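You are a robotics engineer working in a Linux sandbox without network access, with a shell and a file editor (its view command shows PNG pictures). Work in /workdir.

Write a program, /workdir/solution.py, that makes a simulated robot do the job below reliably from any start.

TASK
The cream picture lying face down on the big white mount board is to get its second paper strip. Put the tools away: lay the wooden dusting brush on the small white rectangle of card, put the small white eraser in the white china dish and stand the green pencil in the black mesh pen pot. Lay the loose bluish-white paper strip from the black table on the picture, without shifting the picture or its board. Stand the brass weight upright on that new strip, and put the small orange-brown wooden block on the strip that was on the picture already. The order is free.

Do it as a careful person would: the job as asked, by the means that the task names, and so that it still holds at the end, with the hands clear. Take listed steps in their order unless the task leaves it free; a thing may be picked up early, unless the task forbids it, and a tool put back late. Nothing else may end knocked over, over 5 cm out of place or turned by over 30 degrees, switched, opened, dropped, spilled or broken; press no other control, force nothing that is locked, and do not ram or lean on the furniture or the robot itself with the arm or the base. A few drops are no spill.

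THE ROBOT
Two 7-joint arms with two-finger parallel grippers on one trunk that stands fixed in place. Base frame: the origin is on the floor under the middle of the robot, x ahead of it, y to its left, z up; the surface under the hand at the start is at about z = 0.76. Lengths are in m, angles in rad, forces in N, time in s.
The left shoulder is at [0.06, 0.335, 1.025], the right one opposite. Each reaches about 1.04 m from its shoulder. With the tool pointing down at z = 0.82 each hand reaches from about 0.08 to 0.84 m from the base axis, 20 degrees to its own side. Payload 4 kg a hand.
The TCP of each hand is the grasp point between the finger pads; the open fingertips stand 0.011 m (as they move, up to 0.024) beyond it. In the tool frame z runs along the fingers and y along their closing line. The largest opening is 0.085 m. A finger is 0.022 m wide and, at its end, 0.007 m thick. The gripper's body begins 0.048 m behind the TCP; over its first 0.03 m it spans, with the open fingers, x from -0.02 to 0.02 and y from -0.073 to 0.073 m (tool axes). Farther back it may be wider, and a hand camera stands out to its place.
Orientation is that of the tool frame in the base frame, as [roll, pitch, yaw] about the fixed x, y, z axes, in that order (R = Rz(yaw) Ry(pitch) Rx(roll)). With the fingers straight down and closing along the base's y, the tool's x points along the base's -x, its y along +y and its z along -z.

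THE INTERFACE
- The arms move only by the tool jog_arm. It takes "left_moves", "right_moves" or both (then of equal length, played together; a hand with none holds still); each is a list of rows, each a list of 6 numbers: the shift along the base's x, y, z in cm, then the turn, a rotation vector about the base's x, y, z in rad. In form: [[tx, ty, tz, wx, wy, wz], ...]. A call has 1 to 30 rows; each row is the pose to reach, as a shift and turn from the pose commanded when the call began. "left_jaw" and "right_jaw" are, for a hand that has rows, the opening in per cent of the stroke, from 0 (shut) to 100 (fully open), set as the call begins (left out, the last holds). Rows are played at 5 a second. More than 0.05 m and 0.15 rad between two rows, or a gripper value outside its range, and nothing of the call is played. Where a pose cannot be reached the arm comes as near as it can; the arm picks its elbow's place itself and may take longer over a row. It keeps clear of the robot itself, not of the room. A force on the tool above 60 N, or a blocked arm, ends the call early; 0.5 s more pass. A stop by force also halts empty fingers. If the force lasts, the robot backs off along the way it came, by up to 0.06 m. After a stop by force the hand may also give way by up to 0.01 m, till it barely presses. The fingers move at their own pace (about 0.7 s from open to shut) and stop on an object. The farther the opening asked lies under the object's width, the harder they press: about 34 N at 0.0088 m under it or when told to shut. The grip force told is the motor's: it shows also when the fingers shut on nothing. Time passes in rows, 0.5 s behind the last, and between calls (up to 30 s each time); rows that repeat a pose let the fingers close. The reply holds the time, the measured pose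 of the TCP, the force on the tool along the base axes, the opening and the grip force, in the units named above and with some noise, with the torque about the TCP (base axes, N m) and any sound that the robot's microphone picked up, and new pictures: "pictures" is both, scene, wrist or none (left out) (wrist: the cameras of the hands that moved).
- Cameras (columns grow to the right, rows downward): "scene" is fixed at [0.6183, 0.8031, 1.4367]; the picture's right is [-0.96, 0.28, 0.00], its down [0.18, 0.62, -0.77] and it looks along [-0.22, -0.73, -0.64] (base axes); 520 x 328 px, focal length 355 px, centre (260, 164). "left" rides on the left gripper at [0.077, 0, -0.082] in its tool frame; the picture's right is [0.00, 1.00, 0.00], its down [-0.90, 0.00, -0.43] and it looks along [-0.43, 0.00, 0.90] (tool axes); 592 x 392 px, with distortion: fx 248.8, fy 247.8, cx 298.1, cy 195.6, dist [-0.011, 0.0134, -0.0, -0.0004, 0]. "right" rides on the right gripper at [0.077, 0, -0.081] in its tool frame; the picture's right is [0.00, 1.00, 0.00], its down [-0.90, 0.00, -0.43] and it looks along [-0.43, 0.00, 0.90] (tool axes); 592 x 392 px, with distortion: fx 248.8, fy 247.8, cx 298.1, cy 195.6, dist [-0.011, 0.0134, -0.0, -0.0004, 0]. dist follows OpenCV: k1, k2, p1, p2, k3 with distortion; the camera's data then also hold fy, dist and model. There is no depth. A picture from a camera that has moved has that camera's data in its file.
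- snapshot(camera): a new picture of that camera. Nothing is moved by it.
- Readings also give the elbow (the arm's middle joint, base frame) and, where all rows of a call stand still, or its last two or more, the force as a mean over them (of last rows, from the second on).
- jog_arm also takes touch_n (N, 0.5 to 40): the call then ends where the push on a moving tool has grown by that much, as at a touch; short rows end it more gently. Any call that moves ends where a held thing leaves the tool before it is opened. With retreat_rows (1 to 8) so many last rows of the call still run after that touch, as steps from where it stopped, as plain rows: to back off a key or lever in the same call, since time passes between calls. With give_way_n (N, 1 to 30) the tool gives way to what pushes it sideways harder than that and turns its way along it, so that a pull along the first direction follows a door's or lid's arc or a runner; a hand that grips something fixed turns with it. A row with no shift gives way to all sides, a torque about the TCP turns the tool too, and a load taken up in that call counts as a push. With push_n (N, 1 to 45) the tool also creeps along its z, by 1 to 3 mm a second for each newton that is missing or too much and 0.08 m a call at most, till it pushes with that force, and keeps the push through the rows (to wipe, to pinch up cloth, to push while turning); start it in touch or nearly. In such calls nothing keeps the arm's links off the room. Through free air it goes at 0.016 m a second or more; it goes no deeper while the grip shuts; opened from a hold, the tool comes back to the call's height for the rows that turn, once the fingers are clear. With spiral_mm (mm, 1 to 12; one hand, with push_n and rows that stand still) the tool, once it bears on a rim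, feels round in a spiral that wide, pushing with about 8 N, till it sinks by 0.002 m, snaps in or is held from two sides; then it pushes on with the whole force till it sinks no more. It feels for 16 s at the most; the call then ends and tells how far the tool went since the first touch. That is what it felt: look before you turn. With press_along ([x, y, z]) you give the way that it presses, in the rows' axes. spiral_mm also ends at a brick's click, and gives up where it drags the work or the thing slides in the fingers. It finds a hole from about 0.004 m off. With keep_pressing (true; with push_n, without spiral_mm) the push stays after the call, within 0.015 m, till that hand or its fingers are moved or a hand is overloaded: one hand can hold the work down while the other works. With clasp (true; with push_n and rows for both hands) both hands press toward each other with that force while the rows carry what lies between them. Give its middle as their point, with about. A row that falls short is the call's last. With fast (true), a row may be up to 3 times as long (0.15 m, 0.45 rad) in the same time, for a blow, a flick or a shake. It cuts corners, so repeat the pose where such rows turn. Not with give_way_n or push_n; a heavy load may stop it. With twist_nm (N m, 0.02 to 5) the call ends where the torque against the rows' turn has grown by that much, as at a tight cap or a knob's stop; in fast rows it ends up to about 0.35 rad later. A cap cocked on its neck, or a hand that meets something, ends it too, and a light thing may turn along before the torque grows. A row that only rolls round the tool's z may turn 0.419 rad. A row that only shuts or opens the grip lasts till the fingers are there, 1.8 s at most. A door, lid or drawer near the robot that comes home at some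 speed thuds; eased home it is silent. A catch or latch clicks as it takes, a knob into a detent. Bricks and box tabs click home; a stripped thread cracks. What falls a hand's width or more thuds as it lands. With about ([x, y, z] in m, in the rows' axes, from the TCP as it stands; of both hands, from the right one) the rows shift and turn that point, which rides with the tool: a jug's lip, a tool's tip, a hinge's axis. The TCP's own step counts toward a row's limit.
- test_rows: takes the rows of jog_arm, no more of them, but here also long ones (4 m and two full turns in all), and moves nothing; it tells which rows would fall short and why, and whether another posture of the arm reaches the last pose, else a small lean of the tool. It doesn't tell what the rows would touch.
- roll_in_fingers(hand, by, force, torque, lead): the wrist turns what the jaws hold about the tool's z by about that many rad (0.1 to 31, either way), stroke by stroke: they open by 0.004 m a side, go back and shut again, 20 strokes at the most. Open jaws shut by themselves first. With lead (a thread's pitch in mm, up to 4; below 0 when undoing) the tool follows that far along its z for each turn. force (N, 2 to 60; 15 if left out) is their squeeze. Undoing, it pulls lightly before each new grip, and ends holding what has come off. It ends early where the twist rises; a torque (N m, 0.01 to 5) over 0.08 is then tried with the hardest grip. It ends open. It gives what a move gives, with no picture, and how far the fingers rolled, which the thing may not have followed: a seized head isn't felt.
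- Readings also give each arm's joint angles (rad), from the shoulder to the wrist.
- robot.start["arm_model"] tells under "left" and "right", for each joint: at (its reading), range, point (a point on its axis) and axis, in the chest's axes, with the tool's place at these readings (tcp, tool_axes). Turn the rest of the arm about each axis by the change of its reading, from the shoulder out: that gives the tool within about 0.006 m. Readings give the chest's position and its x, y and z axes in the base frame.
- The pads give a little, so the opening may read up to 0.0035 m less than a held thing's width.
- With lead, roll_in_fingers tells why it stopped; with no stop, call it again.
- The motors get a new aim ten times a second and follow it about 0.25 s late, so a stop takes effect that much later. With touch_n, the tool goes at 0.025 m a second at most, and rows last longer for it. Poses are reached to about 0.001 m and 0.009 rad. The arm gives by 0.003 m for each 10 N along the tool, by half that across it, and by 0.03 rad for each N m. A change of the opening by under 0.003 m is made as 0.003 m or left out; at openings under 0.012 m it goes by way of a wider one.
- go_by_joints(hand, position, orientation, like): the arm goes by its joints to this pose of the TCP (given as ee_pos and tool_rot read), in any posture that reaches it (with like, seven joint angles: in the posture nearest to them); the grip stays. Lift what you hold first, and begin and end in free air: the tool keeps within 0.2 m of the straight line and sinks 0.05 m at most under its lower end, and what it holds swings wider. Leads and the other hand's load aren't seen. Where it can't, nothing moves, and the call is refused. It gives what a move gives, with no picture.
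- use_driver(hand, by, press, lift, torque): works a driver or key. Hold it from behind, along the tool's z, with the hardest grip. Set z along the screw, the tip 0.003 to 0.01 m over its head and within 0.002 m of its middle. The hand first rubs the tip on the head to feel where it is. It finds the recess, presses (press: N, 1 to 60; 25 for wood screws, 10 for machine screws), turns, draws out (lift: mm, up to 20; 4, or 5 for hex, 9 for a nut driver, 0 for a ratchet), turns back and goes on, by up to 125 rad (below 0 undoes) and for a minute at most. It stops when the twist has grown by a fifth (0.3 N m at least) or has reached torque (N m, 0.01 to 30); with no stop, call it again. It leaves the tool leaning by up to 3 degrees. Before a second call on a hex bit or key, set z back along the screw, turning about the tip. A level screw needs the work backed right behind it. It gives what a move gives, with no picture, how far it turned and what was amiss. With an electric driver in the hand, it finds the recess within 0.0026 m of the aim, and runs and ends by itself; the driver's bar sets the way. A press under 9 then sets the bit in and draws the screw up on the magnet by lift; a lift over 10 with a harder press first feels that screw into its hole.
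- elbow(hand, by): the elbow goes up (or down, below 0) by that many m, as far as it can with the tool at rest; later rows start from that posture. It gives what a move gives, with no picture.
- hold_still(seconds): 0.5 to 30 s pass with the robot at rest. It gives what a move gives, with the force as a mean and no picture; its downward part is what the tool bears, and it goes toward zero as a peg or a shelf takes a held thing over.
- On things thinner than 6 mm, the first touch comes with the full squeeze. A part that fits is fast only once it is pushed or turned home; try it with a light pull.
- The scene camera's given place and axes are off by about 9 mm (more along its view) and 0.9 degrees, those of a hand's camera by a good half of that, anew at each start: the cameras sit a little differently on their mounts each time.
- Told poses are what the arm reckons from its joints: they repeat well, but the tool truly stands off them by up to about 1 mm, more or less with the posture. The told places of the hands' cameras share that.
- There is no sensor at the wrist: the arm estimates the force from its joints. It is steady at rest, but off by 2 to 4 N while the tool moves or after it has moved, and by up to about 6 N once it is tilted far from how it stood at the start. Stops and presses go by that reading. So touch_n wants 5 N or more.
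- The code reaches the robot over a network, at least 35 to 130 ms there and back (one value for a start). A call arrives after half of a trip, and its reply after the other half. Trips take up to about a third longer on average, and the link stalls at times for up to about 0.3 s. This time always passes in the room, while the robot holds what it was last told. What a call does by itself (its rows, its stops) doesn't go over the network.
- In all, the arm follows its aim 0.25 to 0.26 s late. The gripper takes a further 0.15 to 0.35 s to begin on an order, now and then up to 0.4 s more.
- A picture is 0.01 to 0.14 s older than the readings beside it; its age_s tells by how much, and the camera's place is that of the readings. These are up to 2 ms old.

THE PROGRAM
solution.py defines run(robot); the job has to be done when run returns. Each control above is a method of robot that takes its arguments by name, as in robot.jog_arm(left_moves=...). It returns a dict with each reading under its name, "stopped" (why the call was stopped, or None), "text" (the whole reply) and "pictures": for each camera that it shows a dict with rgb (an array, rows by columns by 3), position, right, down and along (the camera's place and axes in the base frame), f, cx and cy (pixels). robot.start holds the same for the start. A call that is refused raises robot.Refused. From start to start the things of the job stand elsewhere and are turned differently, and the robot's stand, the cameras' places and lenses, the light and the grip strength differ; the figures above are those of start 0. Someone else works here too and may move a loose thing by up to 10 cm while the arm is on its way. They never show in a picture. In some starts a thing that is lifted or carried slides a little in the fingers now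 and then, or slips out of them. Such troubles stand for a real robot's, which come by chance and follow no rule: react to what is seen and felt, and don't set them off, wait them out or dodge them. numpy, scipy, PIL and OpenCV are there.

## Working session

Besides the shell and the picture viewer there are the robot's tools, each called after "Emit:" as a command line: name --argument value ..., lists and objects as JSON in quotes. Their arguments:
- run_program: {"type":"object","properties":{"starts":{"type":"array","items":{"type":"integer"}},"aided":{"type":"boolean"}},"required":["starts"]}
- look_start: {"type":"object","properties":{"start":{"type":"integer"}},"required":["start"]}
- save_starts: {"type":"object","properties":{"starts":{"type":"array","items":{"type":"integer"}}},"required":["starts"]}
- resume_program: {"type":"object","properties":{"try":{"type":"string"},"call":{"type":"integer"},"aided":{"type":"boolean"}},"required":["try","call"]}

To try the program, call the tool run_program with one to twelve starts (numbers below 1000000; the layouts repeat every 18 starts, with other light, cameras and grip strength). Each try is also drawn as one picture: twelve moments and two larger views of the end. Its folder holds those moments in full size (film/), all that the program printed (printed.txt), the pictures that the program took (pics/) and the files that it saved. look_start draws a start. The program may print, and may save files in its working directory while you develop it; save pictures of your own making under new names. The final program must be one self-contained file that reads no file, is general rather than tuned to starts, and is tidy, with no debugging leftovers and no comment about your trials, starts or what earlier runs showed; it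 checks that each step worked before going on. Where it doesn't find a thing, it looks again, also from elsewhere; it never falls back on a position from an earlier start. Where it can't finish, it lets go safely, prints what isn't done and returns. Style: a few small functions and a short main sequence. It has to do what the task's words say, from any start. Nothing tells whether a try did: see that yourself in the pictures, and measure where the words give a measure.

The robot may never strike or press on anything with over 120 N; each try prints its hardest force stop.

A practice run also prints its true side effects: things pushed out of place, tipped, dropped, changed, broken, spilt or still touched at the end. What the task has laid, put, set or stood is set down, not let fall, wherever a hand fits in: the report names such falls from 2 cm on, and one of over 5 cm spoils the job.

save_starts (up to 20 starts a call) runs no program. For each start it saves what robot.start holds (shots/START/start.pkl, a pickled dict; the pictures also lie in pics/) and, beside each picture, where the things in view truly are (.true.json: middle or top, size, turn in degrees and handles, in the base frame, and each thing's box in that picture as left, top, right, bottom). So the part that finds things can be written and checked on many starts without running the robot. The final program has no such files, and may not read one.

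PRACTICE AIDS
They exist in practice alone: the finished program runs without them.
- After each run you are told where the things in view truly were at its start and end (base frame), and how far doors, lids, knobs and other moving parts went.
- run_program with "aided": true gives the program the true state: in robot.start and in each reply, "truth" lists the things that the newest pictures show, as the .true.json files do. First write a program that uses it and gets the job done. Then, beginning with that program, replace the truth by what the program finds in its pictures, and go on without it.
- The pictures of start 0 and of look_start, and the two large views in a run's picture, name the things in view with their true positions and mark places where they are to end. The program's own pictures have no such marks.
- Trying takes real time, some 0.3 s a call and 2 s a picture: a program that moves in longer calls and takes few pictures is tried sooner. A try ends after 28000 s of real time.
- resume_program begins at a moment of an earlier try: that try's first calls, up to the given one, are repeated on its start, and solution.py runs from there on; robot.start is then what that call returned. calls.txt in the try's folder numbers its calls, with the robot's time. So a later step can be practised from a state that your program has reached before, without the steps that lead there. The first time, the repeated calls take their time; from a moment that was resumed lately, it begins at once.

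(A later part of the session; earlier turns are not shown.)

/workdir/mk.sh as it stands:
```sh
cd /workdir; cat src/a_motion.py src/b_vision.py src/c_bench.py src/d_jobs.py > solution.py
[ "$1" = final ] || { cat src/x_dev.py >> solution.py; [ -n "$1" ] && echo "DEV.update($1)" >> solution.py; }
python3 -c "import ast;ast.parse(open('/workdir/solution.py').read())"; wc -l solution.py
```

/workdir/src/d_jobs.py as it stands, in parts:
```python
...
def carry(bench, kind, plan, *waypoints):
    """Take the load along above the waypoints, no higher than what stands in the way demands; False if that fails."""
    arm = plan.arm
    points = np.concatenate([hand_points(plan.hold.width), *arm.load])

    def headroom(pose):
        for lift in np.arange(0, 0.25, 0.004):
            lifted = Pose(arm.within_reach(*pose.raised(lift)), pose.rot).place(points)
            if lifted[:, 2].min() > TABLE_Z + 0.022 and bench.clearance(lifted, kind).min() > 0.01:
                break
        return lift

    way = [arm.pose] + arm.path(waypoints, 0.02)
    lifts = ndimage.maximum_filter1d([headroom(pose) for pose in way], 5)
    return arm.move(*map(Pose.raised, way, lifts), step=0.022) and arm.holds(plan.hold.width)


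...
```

Emit:
run_program --starts '[17,11,9,4]' --aided true

```text
start 17: the program ran to its end; ended at 288 s after 158 calls; force stops 0; side effects: none; picture: runs/049_start17/film.png
truly, at the start (base frame, m): flat dusting brush middle [0.458, 0.37, 0.765], turned 0.0 degrees; mount board offcut middle [0.901, 0.322, 0.761], turned 115.0 degrees; eraser middle [0.484, 0.299, 0.767], turned -143.0 degrees; white china dish middle [0.594, -0.251, 0.781], turned -165.0 degrees; green pencil middle [0.687, 0.413, 0.764], turned 78.0 degrees; pen pot middle [0.769, 0.118, 0.809], turned 60.0 degrees; paper strip middle [0.48, -0.08, 0.76], its own corners [[0.452, 0.068, 0.76], [0.462, -0.229, 0.76], [0.508, -0.228, 0.761], [0.498, 0.069, 0.761]], 100% lying open; watercolour picture middle [0.525, 0.32, 0.761], its own corners [[0.437, 0.459, 0.762], [0.448, 0.176, 0.762], [0.612, 0.182, 0.762], [0.601, 0.465, 0.762]], 100% lying open; brass paper weight middle [0.638, -0.014, 0.782], turned 7.0 degrees; pine offcut middle [0.554, 0.08, 0.767], turned 132.0 degrees; picture's paper strip middle [0.582, 0.33, 0.762], its own corners [[0.553, 0.478, 0.763], [0.565, 0.181, 0.763], [0.612, 0.183, 0.762], [0.599, 0.48, 0.762]], 100% lying open; near turn button middle [0.691, -0.183, 0.792], turned to 0.0 degrees (shut 0.0, open 90.0); white mount board middle [0.526, 0.318, 0.761], turned -88.0 degrees
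truly, at the end (base frame, m): flat dusting brush middle [0.902, 0.323, 0.766], turned 25.0 degrees; mount board offcut middle [0.901, 0.322, 0.761], turned 115.0 degrees; eraser middle [0.594, -0.251, 0.771], turned -165.0 degrees; white china dish middle [0.594, -0.251, 0.781], turned -165.0 degrees; green pencil middle [0.687, 0.413, 0.764], turned 78.0 degrees; pen pot middle [0.769, 0.118, 0.809], turned 60.0 degrees; paper strip middle [0.512, 0.329, 0.761], its own corners [[0.479, 0.476, 0.763], [0.498, 0.18, 0.762], [0.544, 0.183, 0.763], [0.525, 0.479, 0.763]], 100% lying open; watercolour picture middle [0.525, 0.322, 0.761], its own corners [[0.438, 0.461, 0.762], [0.448, 0.178, 0.762], [0.612, 0.184, 0.762], [0.602, 0.466, 0.762]], 100% lying open; brass paper weight middle [0.509, 0.331, 0.783], turned 64.0 degrees; pine offcut middle [0.582, 0.33, 0.768], turned 93.0 degrees; picture's paper strip middle [0.582, 0.332, 0.762], its own corners [[0.553, 0.479, 0.763], [0.565, 0.183, 0.762], [0.611, 0.184, 0.762], [0.6, 0.481, 0.762]], 100% lying open; bone folder middle [0.475, -0.6, 0.763], turned 78.0 degrees; fourth length of tape middle [0.549, 0.668, 0.775], its own corners [[0.556, 0.684, 0.761], [0.549, 0.652, 0.761], [0.55, 0.651, 0.79], [0.557, 0.684, 0.79]], 19% lying open; third length of tape middle [0.564, 0.642, 0.775], its own corners [[0.55, 0.651, 0.761], [0.58, 0.64, 0.761], [0.581, 0.641, 0.79], [0.55, 0.65, 0.79]], 18% lying open; opened tape roll middle [0.571, 0.664, 0.775], turned -90.0 degrees; first length of tape middle [0.577, 0.683, 0.776], its own corners [[0.595, 0.673, 0.761], [0.556, 0.684, 0.764], [0.555, 0.684, 0.79], [0.595, 0.669, 0.79]], 18% lying open
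truly, parts that move: near turn button turns from 0 (shut) to 90 (open) degrees: 0 at the start, 0 to 0 on the way, 0 at the end; left turn button turns from 0 (shut) to 90 (open) degrees: 0 at the start, 0 to 0 on the way, 0 at the end
212 Setback: the weight did not get to the second strip.
218 Still to do: stand the weight on the second strip.
236 Setback: the weight did not get to the second strip.
242 Still to do: stand the weight on the second strip.
288 All done.
288 END picture 2 board 0 old 2 strip top 3

start 11: the program ran to its end; ended at 286 s after 159 calls; force stops 0; side effects: none; picture: runs/049_start11/film.png
truly, at the start (base frame, m): flat dusting brush middle [0.408, 0.22, 0.765], turned 0.0 degrees; mount board offcut middle [0.874, 0.273, 0.761], turned -30.0 degrees; eraser middle [0.462, 0.141, 0.767], turned -106.0 degrees; white china dish middle [0.54, -0.24, 0.781], turned 104.0 degrees; green pencil middle [0.688, 0.231, 0.764], turned 1.0 degrees; pen pot middle [0.813, 0.035, 0.809], turned 114.0 degrees; paper strip middle [0.43, -0.23, 0.76], its own corners [[0.402, -0.082, 0.76], [0.412, -0.379, 0.76], [0.458, -0.378, 0.761], [0.448, -0.081, 0.761]], 100% lying open; watercolour picture middle [0.475, 0.17, 0.761], its own corners [[0.387, 0.309, 0.762], [0.398, 0.026, 0.762], [0.562, 0.032, 0.762], [0.551, 0.315, 0.762]], 100% lying open; brass paper weight middle [0.684, 0.127, 0.782], turned 33.0 degrees; pine offcut middle [0.665, -0.003, 0.767], turned -140.0 degrees; picture's paper strip middle [0.532, 0.18, 0.762], its own corners [[0.503, 0.328, 0.763], [0.515, 0.031, 0.763], [0.561, 0.033, 0.762], [0.549, 0.33, 0.762]], 100% lying open; white mount board middle [0.476, 0.168, 0.761], turned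 -88.0 degrees; third length of tape middle [0.514, 0.492, 0.775], its own corners [[0.5, 0.501, 0.761], [0.53, 0.49, 0.761], [0.531, 0.491, 0.79], [0.5, 0.5, 0.79]], 18% lying open; fourth length of tape middle [0.499, 0.518, 0.775], its own corners [[0.506, 0.534, 0.761], [0.499, 0.502, 0.761], [0.5, 0.501, 0.79], [0.507, 0.534, 0.79]], 19% lying open; second length of tape middle [0.542, 0.504, 0.775], its own corners [[0.531, 0.49, 0.761], [0.545, 0.523, 0.761], [0.546, 0.519, 0.79], [0.532, 0.491, 0.79]], 19% lying open; opened tape roll middle [0.521, 0.514, 0.775], turned -90.0 degrees
truly, at the end (base frame, m): flat dusting brush middle [0.874, 0.274, 0.766], turned 60.0 degrees; mount board offcut middle [0.874, 0.273, 0.761], turned -30.0 degrees; eraser middle [0.537, -0.241, 0.771], turned 180.0 degrees; white china dish middle [0.54, -0.24, 0.781], turned 104.0 degrees; green pencil middle [0.688, 0.231, 0.764], turned 1.0 degrees; pen pot middle [0.813, 0.035, 0.809], turned 114.0 degrees; paper strip middle [0.46, 0.173, 0.761], its own corners [[0.428, 0.32, 0.762], [0.446, 0.024, 0.763], [0.492, 0.026, 0.763], [0.475, 0.323, 0.763]], 100% lying open; watercolour picture middle [0.474, 0.171, 0.761], its own corners [[0.386, 0.309, 0.762], [0.398, 0.026, 0.762], [0.561, 0.033, 0.762], [0.55, 0.315, 0.762]], 100% lying open; brass paper weight middle [0.46, 0.174, 0.783], turned 41.0 degrees; pine offcut middle [0.529, 0.183, 0.768], turned -89.0 degrees; picture's paper strip middle [0.53, 0.181, 0.762], its own corners [[0.5, 0.329, 0.763], [0.514, 0.032, 0.762], [0.56, 0.034, 0.763], [0.547, 0.331, 0.762]], 100% lying open; fourth length of tape middle [0.499, 0.518, 0.775], its own corners [[0.506, 0.534, 0.761], [0.499, 0.502, 0.761], [0.5, 0.501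, 0.79], [0.507, 0.534, 0.79]], 19% lying open; opened tape roll middle [0.521, 0.514, 0.775], turned -90.0 degrees; third length of tape middle [0.514, 0.492, 0.775], its own corners [[0.5, 0.501, 0.761], [0.53, 0.49, 0.761], [0.531, 0.491, 0.79], [0.5, 0.5, 0.79]], 18% lying open; second length of tape middle [0.542, 0.504, 0.775], its own corners [[0.531, 0.49, 0.761], [0.545, 0.523, 0.761], [0.546, 0.519, 0.79], [0.532, 0.491, 0.79]], 19% lying open; bone folder middle [0.425, -0.75, 0.763], turned 78.0 degrees
truly, parts that move: near turn button turns from 0 (shut) to 90 (open) degrees: 0 at the start, 0 to 0 on the way, 0 at the end; left turn button turns from 0 (shut) to 90 (open) degrees: 0 at the start, 0 to 0 on the way, 0 at the end
211 Setback: the weight did not get to the second strip.
218 Still to do: stand the weight on the second strip.
234 Setback: the weight did not get to the second strip.
240 Still to do: stand the weight on the second strip.
286 All done.
286 END picture 1 board 0 old 3 strip top 3

start 9: the program ran to its end; ended at 282 s after 160 calls; force stops 0; side effects: none; picture: runs/049_start9/film.png
truly, at the start (base frame, m): flat dusting brush middle [0.308, 0.27, 0.765], turned 0.0 degrees; mount board offcut middle [0.764, 0.229, 0.761], turned 61.0 degrees; eraser middle [0.348, 0.174, 0.767], turned 56.0 degrees; white china dish middle [0.363, -0.47, 0.781], turned 96.0 degrees; green pencil middle [0.634, 0.39, 0.764], turned -5.0 degrees; pen pot middle [0.723, 0.018, 0.809], turned 134.0 degrees; paper strip middle [0.33, -0.18, 0.76], its own corners [[0.302, -0.032, 0.76], [0.312, -0.329, 0.76], [0.358, -0.328, 0.761], [0.348, -0.031, 0.761]], 100% lying open; watercolour picture middle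 [0.375, 0.22, 0.761], its own corners [[0.287, 0.359, 0.762], [0.298, 0.076, 0.762], [0.462, 0.082, 0.762], [0.451, 0.365, 0.762]], 100% lying open; brass paper weight middle [0.609, 0.096, 0.782], turned 39.0 degrees; pine offcut middle [0.4, -0.02, 0.767], turned -94.0 degrees; picture's paper strip middle [0.432, 0.23, 0.762], its own corners [[0.403, 0.378, 0.763], [0.415, 0.081, 0.763], [0.462, 0.083, 0.762], [0.449, 0.38, 0.762]], 100% lying open; white mount board middle [0.376, 0.218, 0.761], turned -88.0 degrees; near turn button middle [0.54, -0.283, 0.792], turned to 0.0 degrees (shut 0.0, open 90.0); left turn button middle [0.653, -0.081, 0.792], turned to 0.0 degrees (shut 0.0, open 90.0); filler sheet middle [0.665, -0.271, 0.785], its own corners [[0.57, -0.116, 0.785], [0.57, -0.426, 0.785], [0.76, -0.426, 0.785], [0.76, -0.116, 0.785]], 100% lying open; white window mat middle [0.665, -0.271, 0.784], turned -90.0 degrees
truly, at the end (base frame, m): flat dusting brush middle [0.767, 0.229, 0.766], turned -28.0 degrees; mount board offcut middle [0.764, 0.229, 0.761], turned 61.0 degrees; eraser middle [0.37, -0.473, 0.771], turned -30.0 degrees; white china dish middle [0.363, -0.47, 0.781], turned 96.0 degrees; green pencil middle [0.634, 0.39, 0.764], turned -5.0 degrees; pen pot middle [0.723, 0.018, 0.809], turned 134.0 degrees; paper strip middle [0.361, 0.221, 0.761], its own corners [[0.331, 0.369, 0.762], [0.344, 0.072, 0.763], [0.391, 0.074, 0.763], [0.377, 0.371, 0.763]], 100% lying open; watercolour picture middle [0.374, 0.221, 0.761], its own corners [[0.288, 0.36, 0.762], [0.297, 0.077, 0.762], [0.461, 0.082, 0.762], [0.452, 0.365, 0.762]], 100% lying open; brass paper weight middle [0.36, 0.222, 0.783], turned 30.0 degrees; pine offcut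 middle [0.432, 0.23, 0.768], turned -88.0 degrees; picture's paper strip middle [0.432, 0.231, 0.762], its own corners [[0.403, 0.378, 0.763], [0.414, 0.081, 0.763], [0.46, 0.083, 0.762], [0.45, 0.38, 0.762]], 100% lying open; fourth length of tape middle [0.399, 0.568, 0.775], its own corners [[0.406, 0.584, 0.761], [0.399, 0.552, 0.761], [0.4, 0.551, 0.79], [0.407, 0.584, 0.79]], 19% lying open; opened tape roll middle [0.421, 0.564, 0.775], turned -90.0 degrees; third length of tape middle [0.414, 0.542, 0.775], its own corners [[0.4, 0.551, 0.761], [0.43, 0.54, 0.761], [0.431, 0.541, 0.79], [0.4, 0.55, 0.79]], 18% lying open; second length of tape middle [0.442, 0.554, 0.775], its own corners [[0.431, 0.54, 0.761], [0.445, 0.573, 0.761], [0.446, 0.569, 0.79], [0.432, 0.541, 0.79]], 19% lying open; bone folder middle [0.325, -0.7, 0.763], turned 78.0 degrees
truly, parts that move: near turn button turns from 0 (shut) to 90 (open) degrees: 0 at the start, 0 to 0 on the way, 0 at the end; left turn button turns from 0 (shut) to 90 (open) degrees: 0 at the start, 0 to 0 on the way, 0 at the end; right turn button turns from 0 (shut) to 90 (open) degrees: 0 at the start, 0 to 0 on the way, 0 at the end
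208 Setback: the weight did not get to the second strip.
215 Still to do: stand the weight on the second strip.
231 Setback: the weight did not get to the second strip.
237 Still to do: stand the weight on the second strip.
282 All done.
282 END picture 1 board 0 old 2 strip top 3

start 4: the program ran to its end; ended at 327 s after 176 calls; force stops 0; side effects: none; picture: runs/049_start4/film.png
truly, at the start (base frame, m): flat dusting brush middle [0.308, 0.27, 0.765], turned 0.0 degrees; mount board offcut middle [0.775, 0.299, 0.761], turned 149.0 degrees; eraser middle [0.328, 0.205, 0.767], turned 57.0 degrees; white china dish middle [0.4, -0.419, 0.781], turned 97.0 degrees; green pencil middle [0.572, 0.24, 0.764], turned 108.0 degrees; pen pot middle [0.711, 0.067, 0.809], turned -81.0 degrees; paper strip middle [0.33, -0.18, 0.76], its own corners [[0.302, -0.032, 0.76], [0.312, -0.329, 0.76], [0.358, -0.328, 0.761], [0.348, -0.031, 0.761]], 100% lying open; watercolour picture middle [0.375, 0.221, 0.761], its own corners [[0.287, 0.359, 0.762], [0.298, 0.076, 0.762], [0.462, 0.082, 0.762], [0.451, 0.365, 0.762]], 100% lying open; brass paper weight middle [0.432, -0.129, 0.782], turned 2.0 degrees; pine offcut middle [0.594, -0.012, 0.767], turned -87.0 degrees; picture's paper strip middle [0.432, 0.231, 0.762], its own corners [[0.403, 0.378, 0.763], [0.415, 0.081, 0.763], [0.461, 0.083, 0.762], [0.449, 0.38, 0.762]], 100% lying open; white mount board middle [0.376, 0.218, 0.761], turned -88.0 degrees; left turn button middle [0.653, -0.081, 0.792], turned to 0.0 degrees (shut 0.0, open 90.0); near turn button middle [0.541, -0.283, 0.792], turned to 0.0 degrees (shut 0.0, open 90.0); filler sheet middle [0.665, -0.271, 0.785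], its own corners [[0.57, -0.116, 0.785], [0.57, -0.426, 0.785], [0.76, -0.426, 0.785], [0.76, -0.116, 0.785]], 100% lying open; white window mat middle [0.665, -0.271, 0.784], turned -90.0 degrees
truly, at the end (base frame, m): flat dusting brush middle [0.774, 0.299, 0.766], turned 59.0 degrees; mount board offcut middle [0.775, 0.299, 0.761], turned 149.0 degrees; eraser middle [0.407, -0.42, 0.771], turned -15.0 degrees; white china dish middle [0.4, -0.419, 0.781], turned 97.0 degrees; green pencil middle [0.572, 0.24, 0.764], turned 108.0 degrees; pen pot middle [0.711, 0.067, 0.809], turned -81.0 degrees; paper strip middle [0.361, 0.222, 0.761], its own corners [[0.328, 0.368, 0.762], [0.347, 0.072, 0.763], [0.393, 0.075, 0.763], [0.375, 0.371, 0.762]], 100% lying open; watercolour picture middle [0.375, 0.221, 0.761], its own corners [[0.287, 0.359, 0.762], [0.298, 0.076, 0.762], [0.462, 0.082, 0.762], [0.451, 0.365, 0.762]], 100% lying open; brass paper weight middle [0.359, 0.223, 0.783], turned 110.0 degrees; pine offcut middle [0.432, 0.229, 0.768], turned -87.0 degrees; picture's paper strip middle [0.432, 0.231, 0.762], its own corners [[0.403, 0.378, 0.763], [0.415, 0.081, 0.763], [0.461, 0.083, 0.762], [0.449, 0.38, 0.762]], 100% lying open; fourth length of tape middle [0.399, 0.568, 0.775], its own corners [[0.406, 0.584, 0.761], [0.399, 0.552, 0.761], [0.4, 0.551, 0.79], [0.407, 0.584, 0.79]], 19% lying open; opened tape roll middle [0.421, 0.564, 0.775], turned -90.0 degrees; third length of tape middle [0.414, 0.542, 0.775], its own corners [[0.399, 0.551, 0.761], [0.43, 0.54, 0.761], [0.431, 0.541, 0.79], [0.4, 0.55, 0.79]], 18% lying open; second length of tape middle [0.442, 0.554, 0.775], its own corners [[0.431, 0.54, 0.761], [0.445, 0.573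, 0.761], [0.445, 0.569, 0.79], [0.432, 0.541, 0.79]], 19% lying open; bone folder middle [0.325, -0.7, 0.763], turned 78.0 degrees
truly, parts that move: left turn button turns from 0 (shut) to 90 (open) degrees: 0 at the start, 0 to 0 on the way, 0 at the end; near turn button turns from 0 (shut) to 90 (open) degrees: 0 at the start, 0 to 0 on the way, 0 at the end; right turn button turns from 0 (shut) to 90 (open) degrees: 0 at the start, 0 to 0 on the way, 0 at the end
74 Setback: the brush did not get to the card.
84 Still to do: lay the brush on the card.
244 Setback: the weight did not get to the second strip.
252 Still to do: stand the weight on the second strip.
270 Setback: the weight did not get to the second strip.
277 Still to do: stand the weight on the second strip.
327 All done.
327 END picture 0 board 0 old 0 strip top 3
```

```bash
cd /workdir && for s in 17 11 9 4; do echo == $s; grep -A6 "INJECT" runs/049_start$s/log.txt | grep "truth brass\|PICTURE\|INJECT\|jog_arm l 4\|jog_arm l 5" | sed 's/ q \[[^]]*\]//' | cut -c1-170; done; grep -B8 -A8 "brush did not" runs/049_start4/log.txt | sed 's/ q \[[^]]*\]//' | cut -c1-190
```

```text
== 17
 206.5 #100 INJECT drop weight 0.55
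 208.0 #101 jog_arm l 4 {'left_jaw': 35.3} [0.518, 0.2263, 0.8383] w0.0304 F [1, -1, -1] 
 208.0 #101    PICTURE [[1, 1], [0, 2], [0, 1], [1, 1]]
 208.0 #101    truth brass paper weight [0.553, 0.157, 0.801] -> [0.545, 0.174, 0.784] yaw 10.0 11.0 tilt 1 None
 230.4 #118 INJECT drop weight 0.2
 231.8 #119 jog_arm l 4 {'left_jaw': 35.3} [0.5163, 0.2464, 0.8373] w0.0299 F [0, 0, -1] 
 231.8 #119    PICTURE [[1, 2], [0, 2], [0, 2], [1, 2]]
 231.8 #119    truth brass paper weight [0.538, 0.188, 0.809] -> [0.533, 0.203, 0.783] yaw 11.0 11.0 tilt 2 None
== 11
 206.1 #100 INJECT drop weight 0.45
 207.5 #101 jog_arm l 4 {'left_jaw': 35.3} [0.5003, 0.1181, 0.8377] w0.0299 F [-1, 0, -1] 
 207.5 #101    PICTURE [[-1, 0], [0, 0], [-1, 0], [-1, 0]]
 207.5 #101    truth brass paper weight [0.574, 0.121, 0.808] -> [0.571, 0.122, 0.784] yaw 20.0 18.0 tilt 0 None
 229.4 #118 INJECT drop weight 0.1
 230.8 #119 jog_arm l 4 {'left_jaw': 35.3} [0.4985, 0.1186, 0.8378] w0.0299 F [-1, 0, -2] 
 230.8 #119    PICTURE [[-1, 0], [0, 0], [-1, 1], [-1, 0]]
 230.8 #119    truth brass paper weight [0.571, 0.122, 0.808] -> [0.552, 0.123, 0.784] yaw 18.0 24.0 tilt 0 None
== 9
 203.1 #101 INJECT drop weight 0.4
 204.5 #102 jog_arm l 4 {'left_jaw': 35.3} [0.403, 0.1182, 0.8373] w0.0300 F [1, 0, 0] 
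 204.5 #102    truth brass paper weight [0.479, 0.11, 0.808] -> [0.469, 0.112, 0.784] yaw 26.0 24.0 tilt 1 None
 225.7 #119 INJECT drop weight 0.1
 227.0 #120 jog_arm l 4 {'left_jaw': 35.3} [0.3999, 0.1191, 0.8375] w0.0300 F [0, 1, 1] 
 227.0 #120    PICTURE [[1, 1], [-1, 1], [-1, 0], [1, 0]]
 227.0 #120    truth brass paper weight [0.469, 0.112, 0.808] -> [0.445, 0.115, 0.784] yaw 24.0 27.0 tilt 1 None
== 4
 238.7 #116 INJECT drop weight 0.42
 240.2 #117 jog_arm l 4 {'left_jaw': 35.3} [0.3777, 0.084, 0.8375] w0.0300 F [0, -1, 0] 
 240.2 #117    truth brass paper weight [0.397, 0.007, 0.803] -> [0.393, 0.017, 0.783] yaw 25.0 27.0 tilt 2 None
 264.9 #134 INJECT drop weight 0.3
 266.4 #135 jog_arm l 4 {'left_jaw': 35.3} [0.3663, 0.1224, 0.8377] w0.0300 F [-1, 0, -2] 
 266.4 #135    truth brass paper weight [0.385, 0.052, 0.807] -> [0.379, 0.065, 0.784] yaw 38.0 41.0 tilt 0 None
  63.6 #20   locate brush moved 0.0007 score 0.76 [0.3069, 0.2703] yaw 0 err -1.1 0.3
  65.3 #21 jog_arm l 1 {'left_jaw': 47.1} [0.2742, 0.2707, 0.8398] w0.0405 F [0, 2, -1] 
  68.1 #22 jog_arm l 11 {'touch_n': 8} [0.275, 0.2703, 0.7884] w0.0405 F [-2, 0, 2] 
  69.4 #23 jog_arm l 1 {'left_jaw': 0.0} [0.2747, 0.2703, 0.7884] w0.0213 F [-2, 0, 2] 
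  71.5 #24 jog_arm l 27 {} [0.3676, 0.2704, 0.813] w0.0000 F [-2, 0, -2] stopped in row 7 (left hand): the held thing left the tool; the commanded pose is now the 
  71.5 #24    truth flat dusting brush [0.308, 0.27, 0.765] -> [0.359, 0.274, 0.765] yaw 0.0 8.0 tilt 0 None
  72.9 #25 jog_arm l 1 {'left_jaw': 40.0} [0.3679, 0.2705, 0.8129] w0.0339 F [-2, 1, -2] 
  74.2 #26 jog_arm l 3 {} [0.3673, 0.2704, 0.8436] w0.0339 F [-2, 0, -2] 
  74.2 #26 PRINT Setback: the brush did not get to the card.
  75.4 #27 jog_arm l 3 {} [0.3676, 0.2701, 0.9431] w0.0339 F [0, 0, -4] 
  78.9 #28 go_by_joints l 0 {} [0.7321, 0.3025, 0.9641] w0.0339 F [-1, 1, -1] 
  80.5 #29 jog_arm l 1 {'left_jaw': 100.0} [0.732, 0.3024, 0.9646] w0.0849 F [0, 1, 0] 
  80.5 #30   locate card moved 0.0005 score 0.89 [0.7752, 0.3004] yaw 59 err 0.2 1.4
  84.1 #31 go_by_joints l 0 {} [0.3972, 0.2786, 0.9687] w0.0849 F [-1, 0, -2] 
  84.1 #32   locate brush moved 0.0533 score 0.78 [0.3591, 0.2736] yaw 8 err 0.1 -0.4
  84.1 #32   locate card None [0.7752, 0.3004] yaw 59 err 0.2 1.4
  84.1 #32 PRINT Still to do: lay the brush on the card.
```

```bash
cd /workdir && sed -i 's/"""Take the load along above the waypoints, no higher than what stands in the way demands; False if that fails."""/"""Take the load over the waypoints, no higher than what stands in the way demands; False if that fails."""/' src/d_jobs.py && bash mk.sh final && awk 'length>120' solution.py | wc -l && diff old/solution_v8.py solution.py; cp solution.py old/solution_v9.py; rm -rf old/src_v9; cp -r src old/src_v9; md5sum solution.py
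```

```text
1083 solution.py
0
830,831c830,831
< def carry(bench, kind, plan, goal):
<     """Take the load to above the goal, no higher than what stands in the way demands; False if that fails."""
---
> def carry(bench, kind, plan, *waypoints):
>     """Take the load over the waypoints, no higher than what stands in the way demands; False if that fails."""
842c842
<     way = [arm.pose] + arm.path([goal], 0.02)
---
>     way = [arm.pose] + arm.path(waypoints, 0.02)
864a865,871
> def way_in(bench, home, arm, goal):
>     """Waypoints to the goal; the second strip is entered lengthwise, so that nothing is carried over the block."""
>     lengthways = heading(bench.at[home].yaw)
>     entry = goal.pos + lengthways * np.clip((arm.pos - goal.pos) @ lengthways, -0.1, 0.1)
>     return [Pose(entry, goal.rot), goal] if home is NEW_STRIP else [goal]
> 
> 
871c878
<         if not carry(bench, job.thing, plan, goal()):
---
>         if not carry(bench, job.thing, plan, *way_in(bench, job.home, plan.arm, goal())):
1016c1023
<         (Hold(0, 0.05, 0.004), Hold(0, 0.024, 0.024, 1.0)), any_way_round),
---
>         (Hold(0, 0.024, 0.028),), any_way_round),
43b11e5dd922f23caea5aa0a17e27ad2  solution.py
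```

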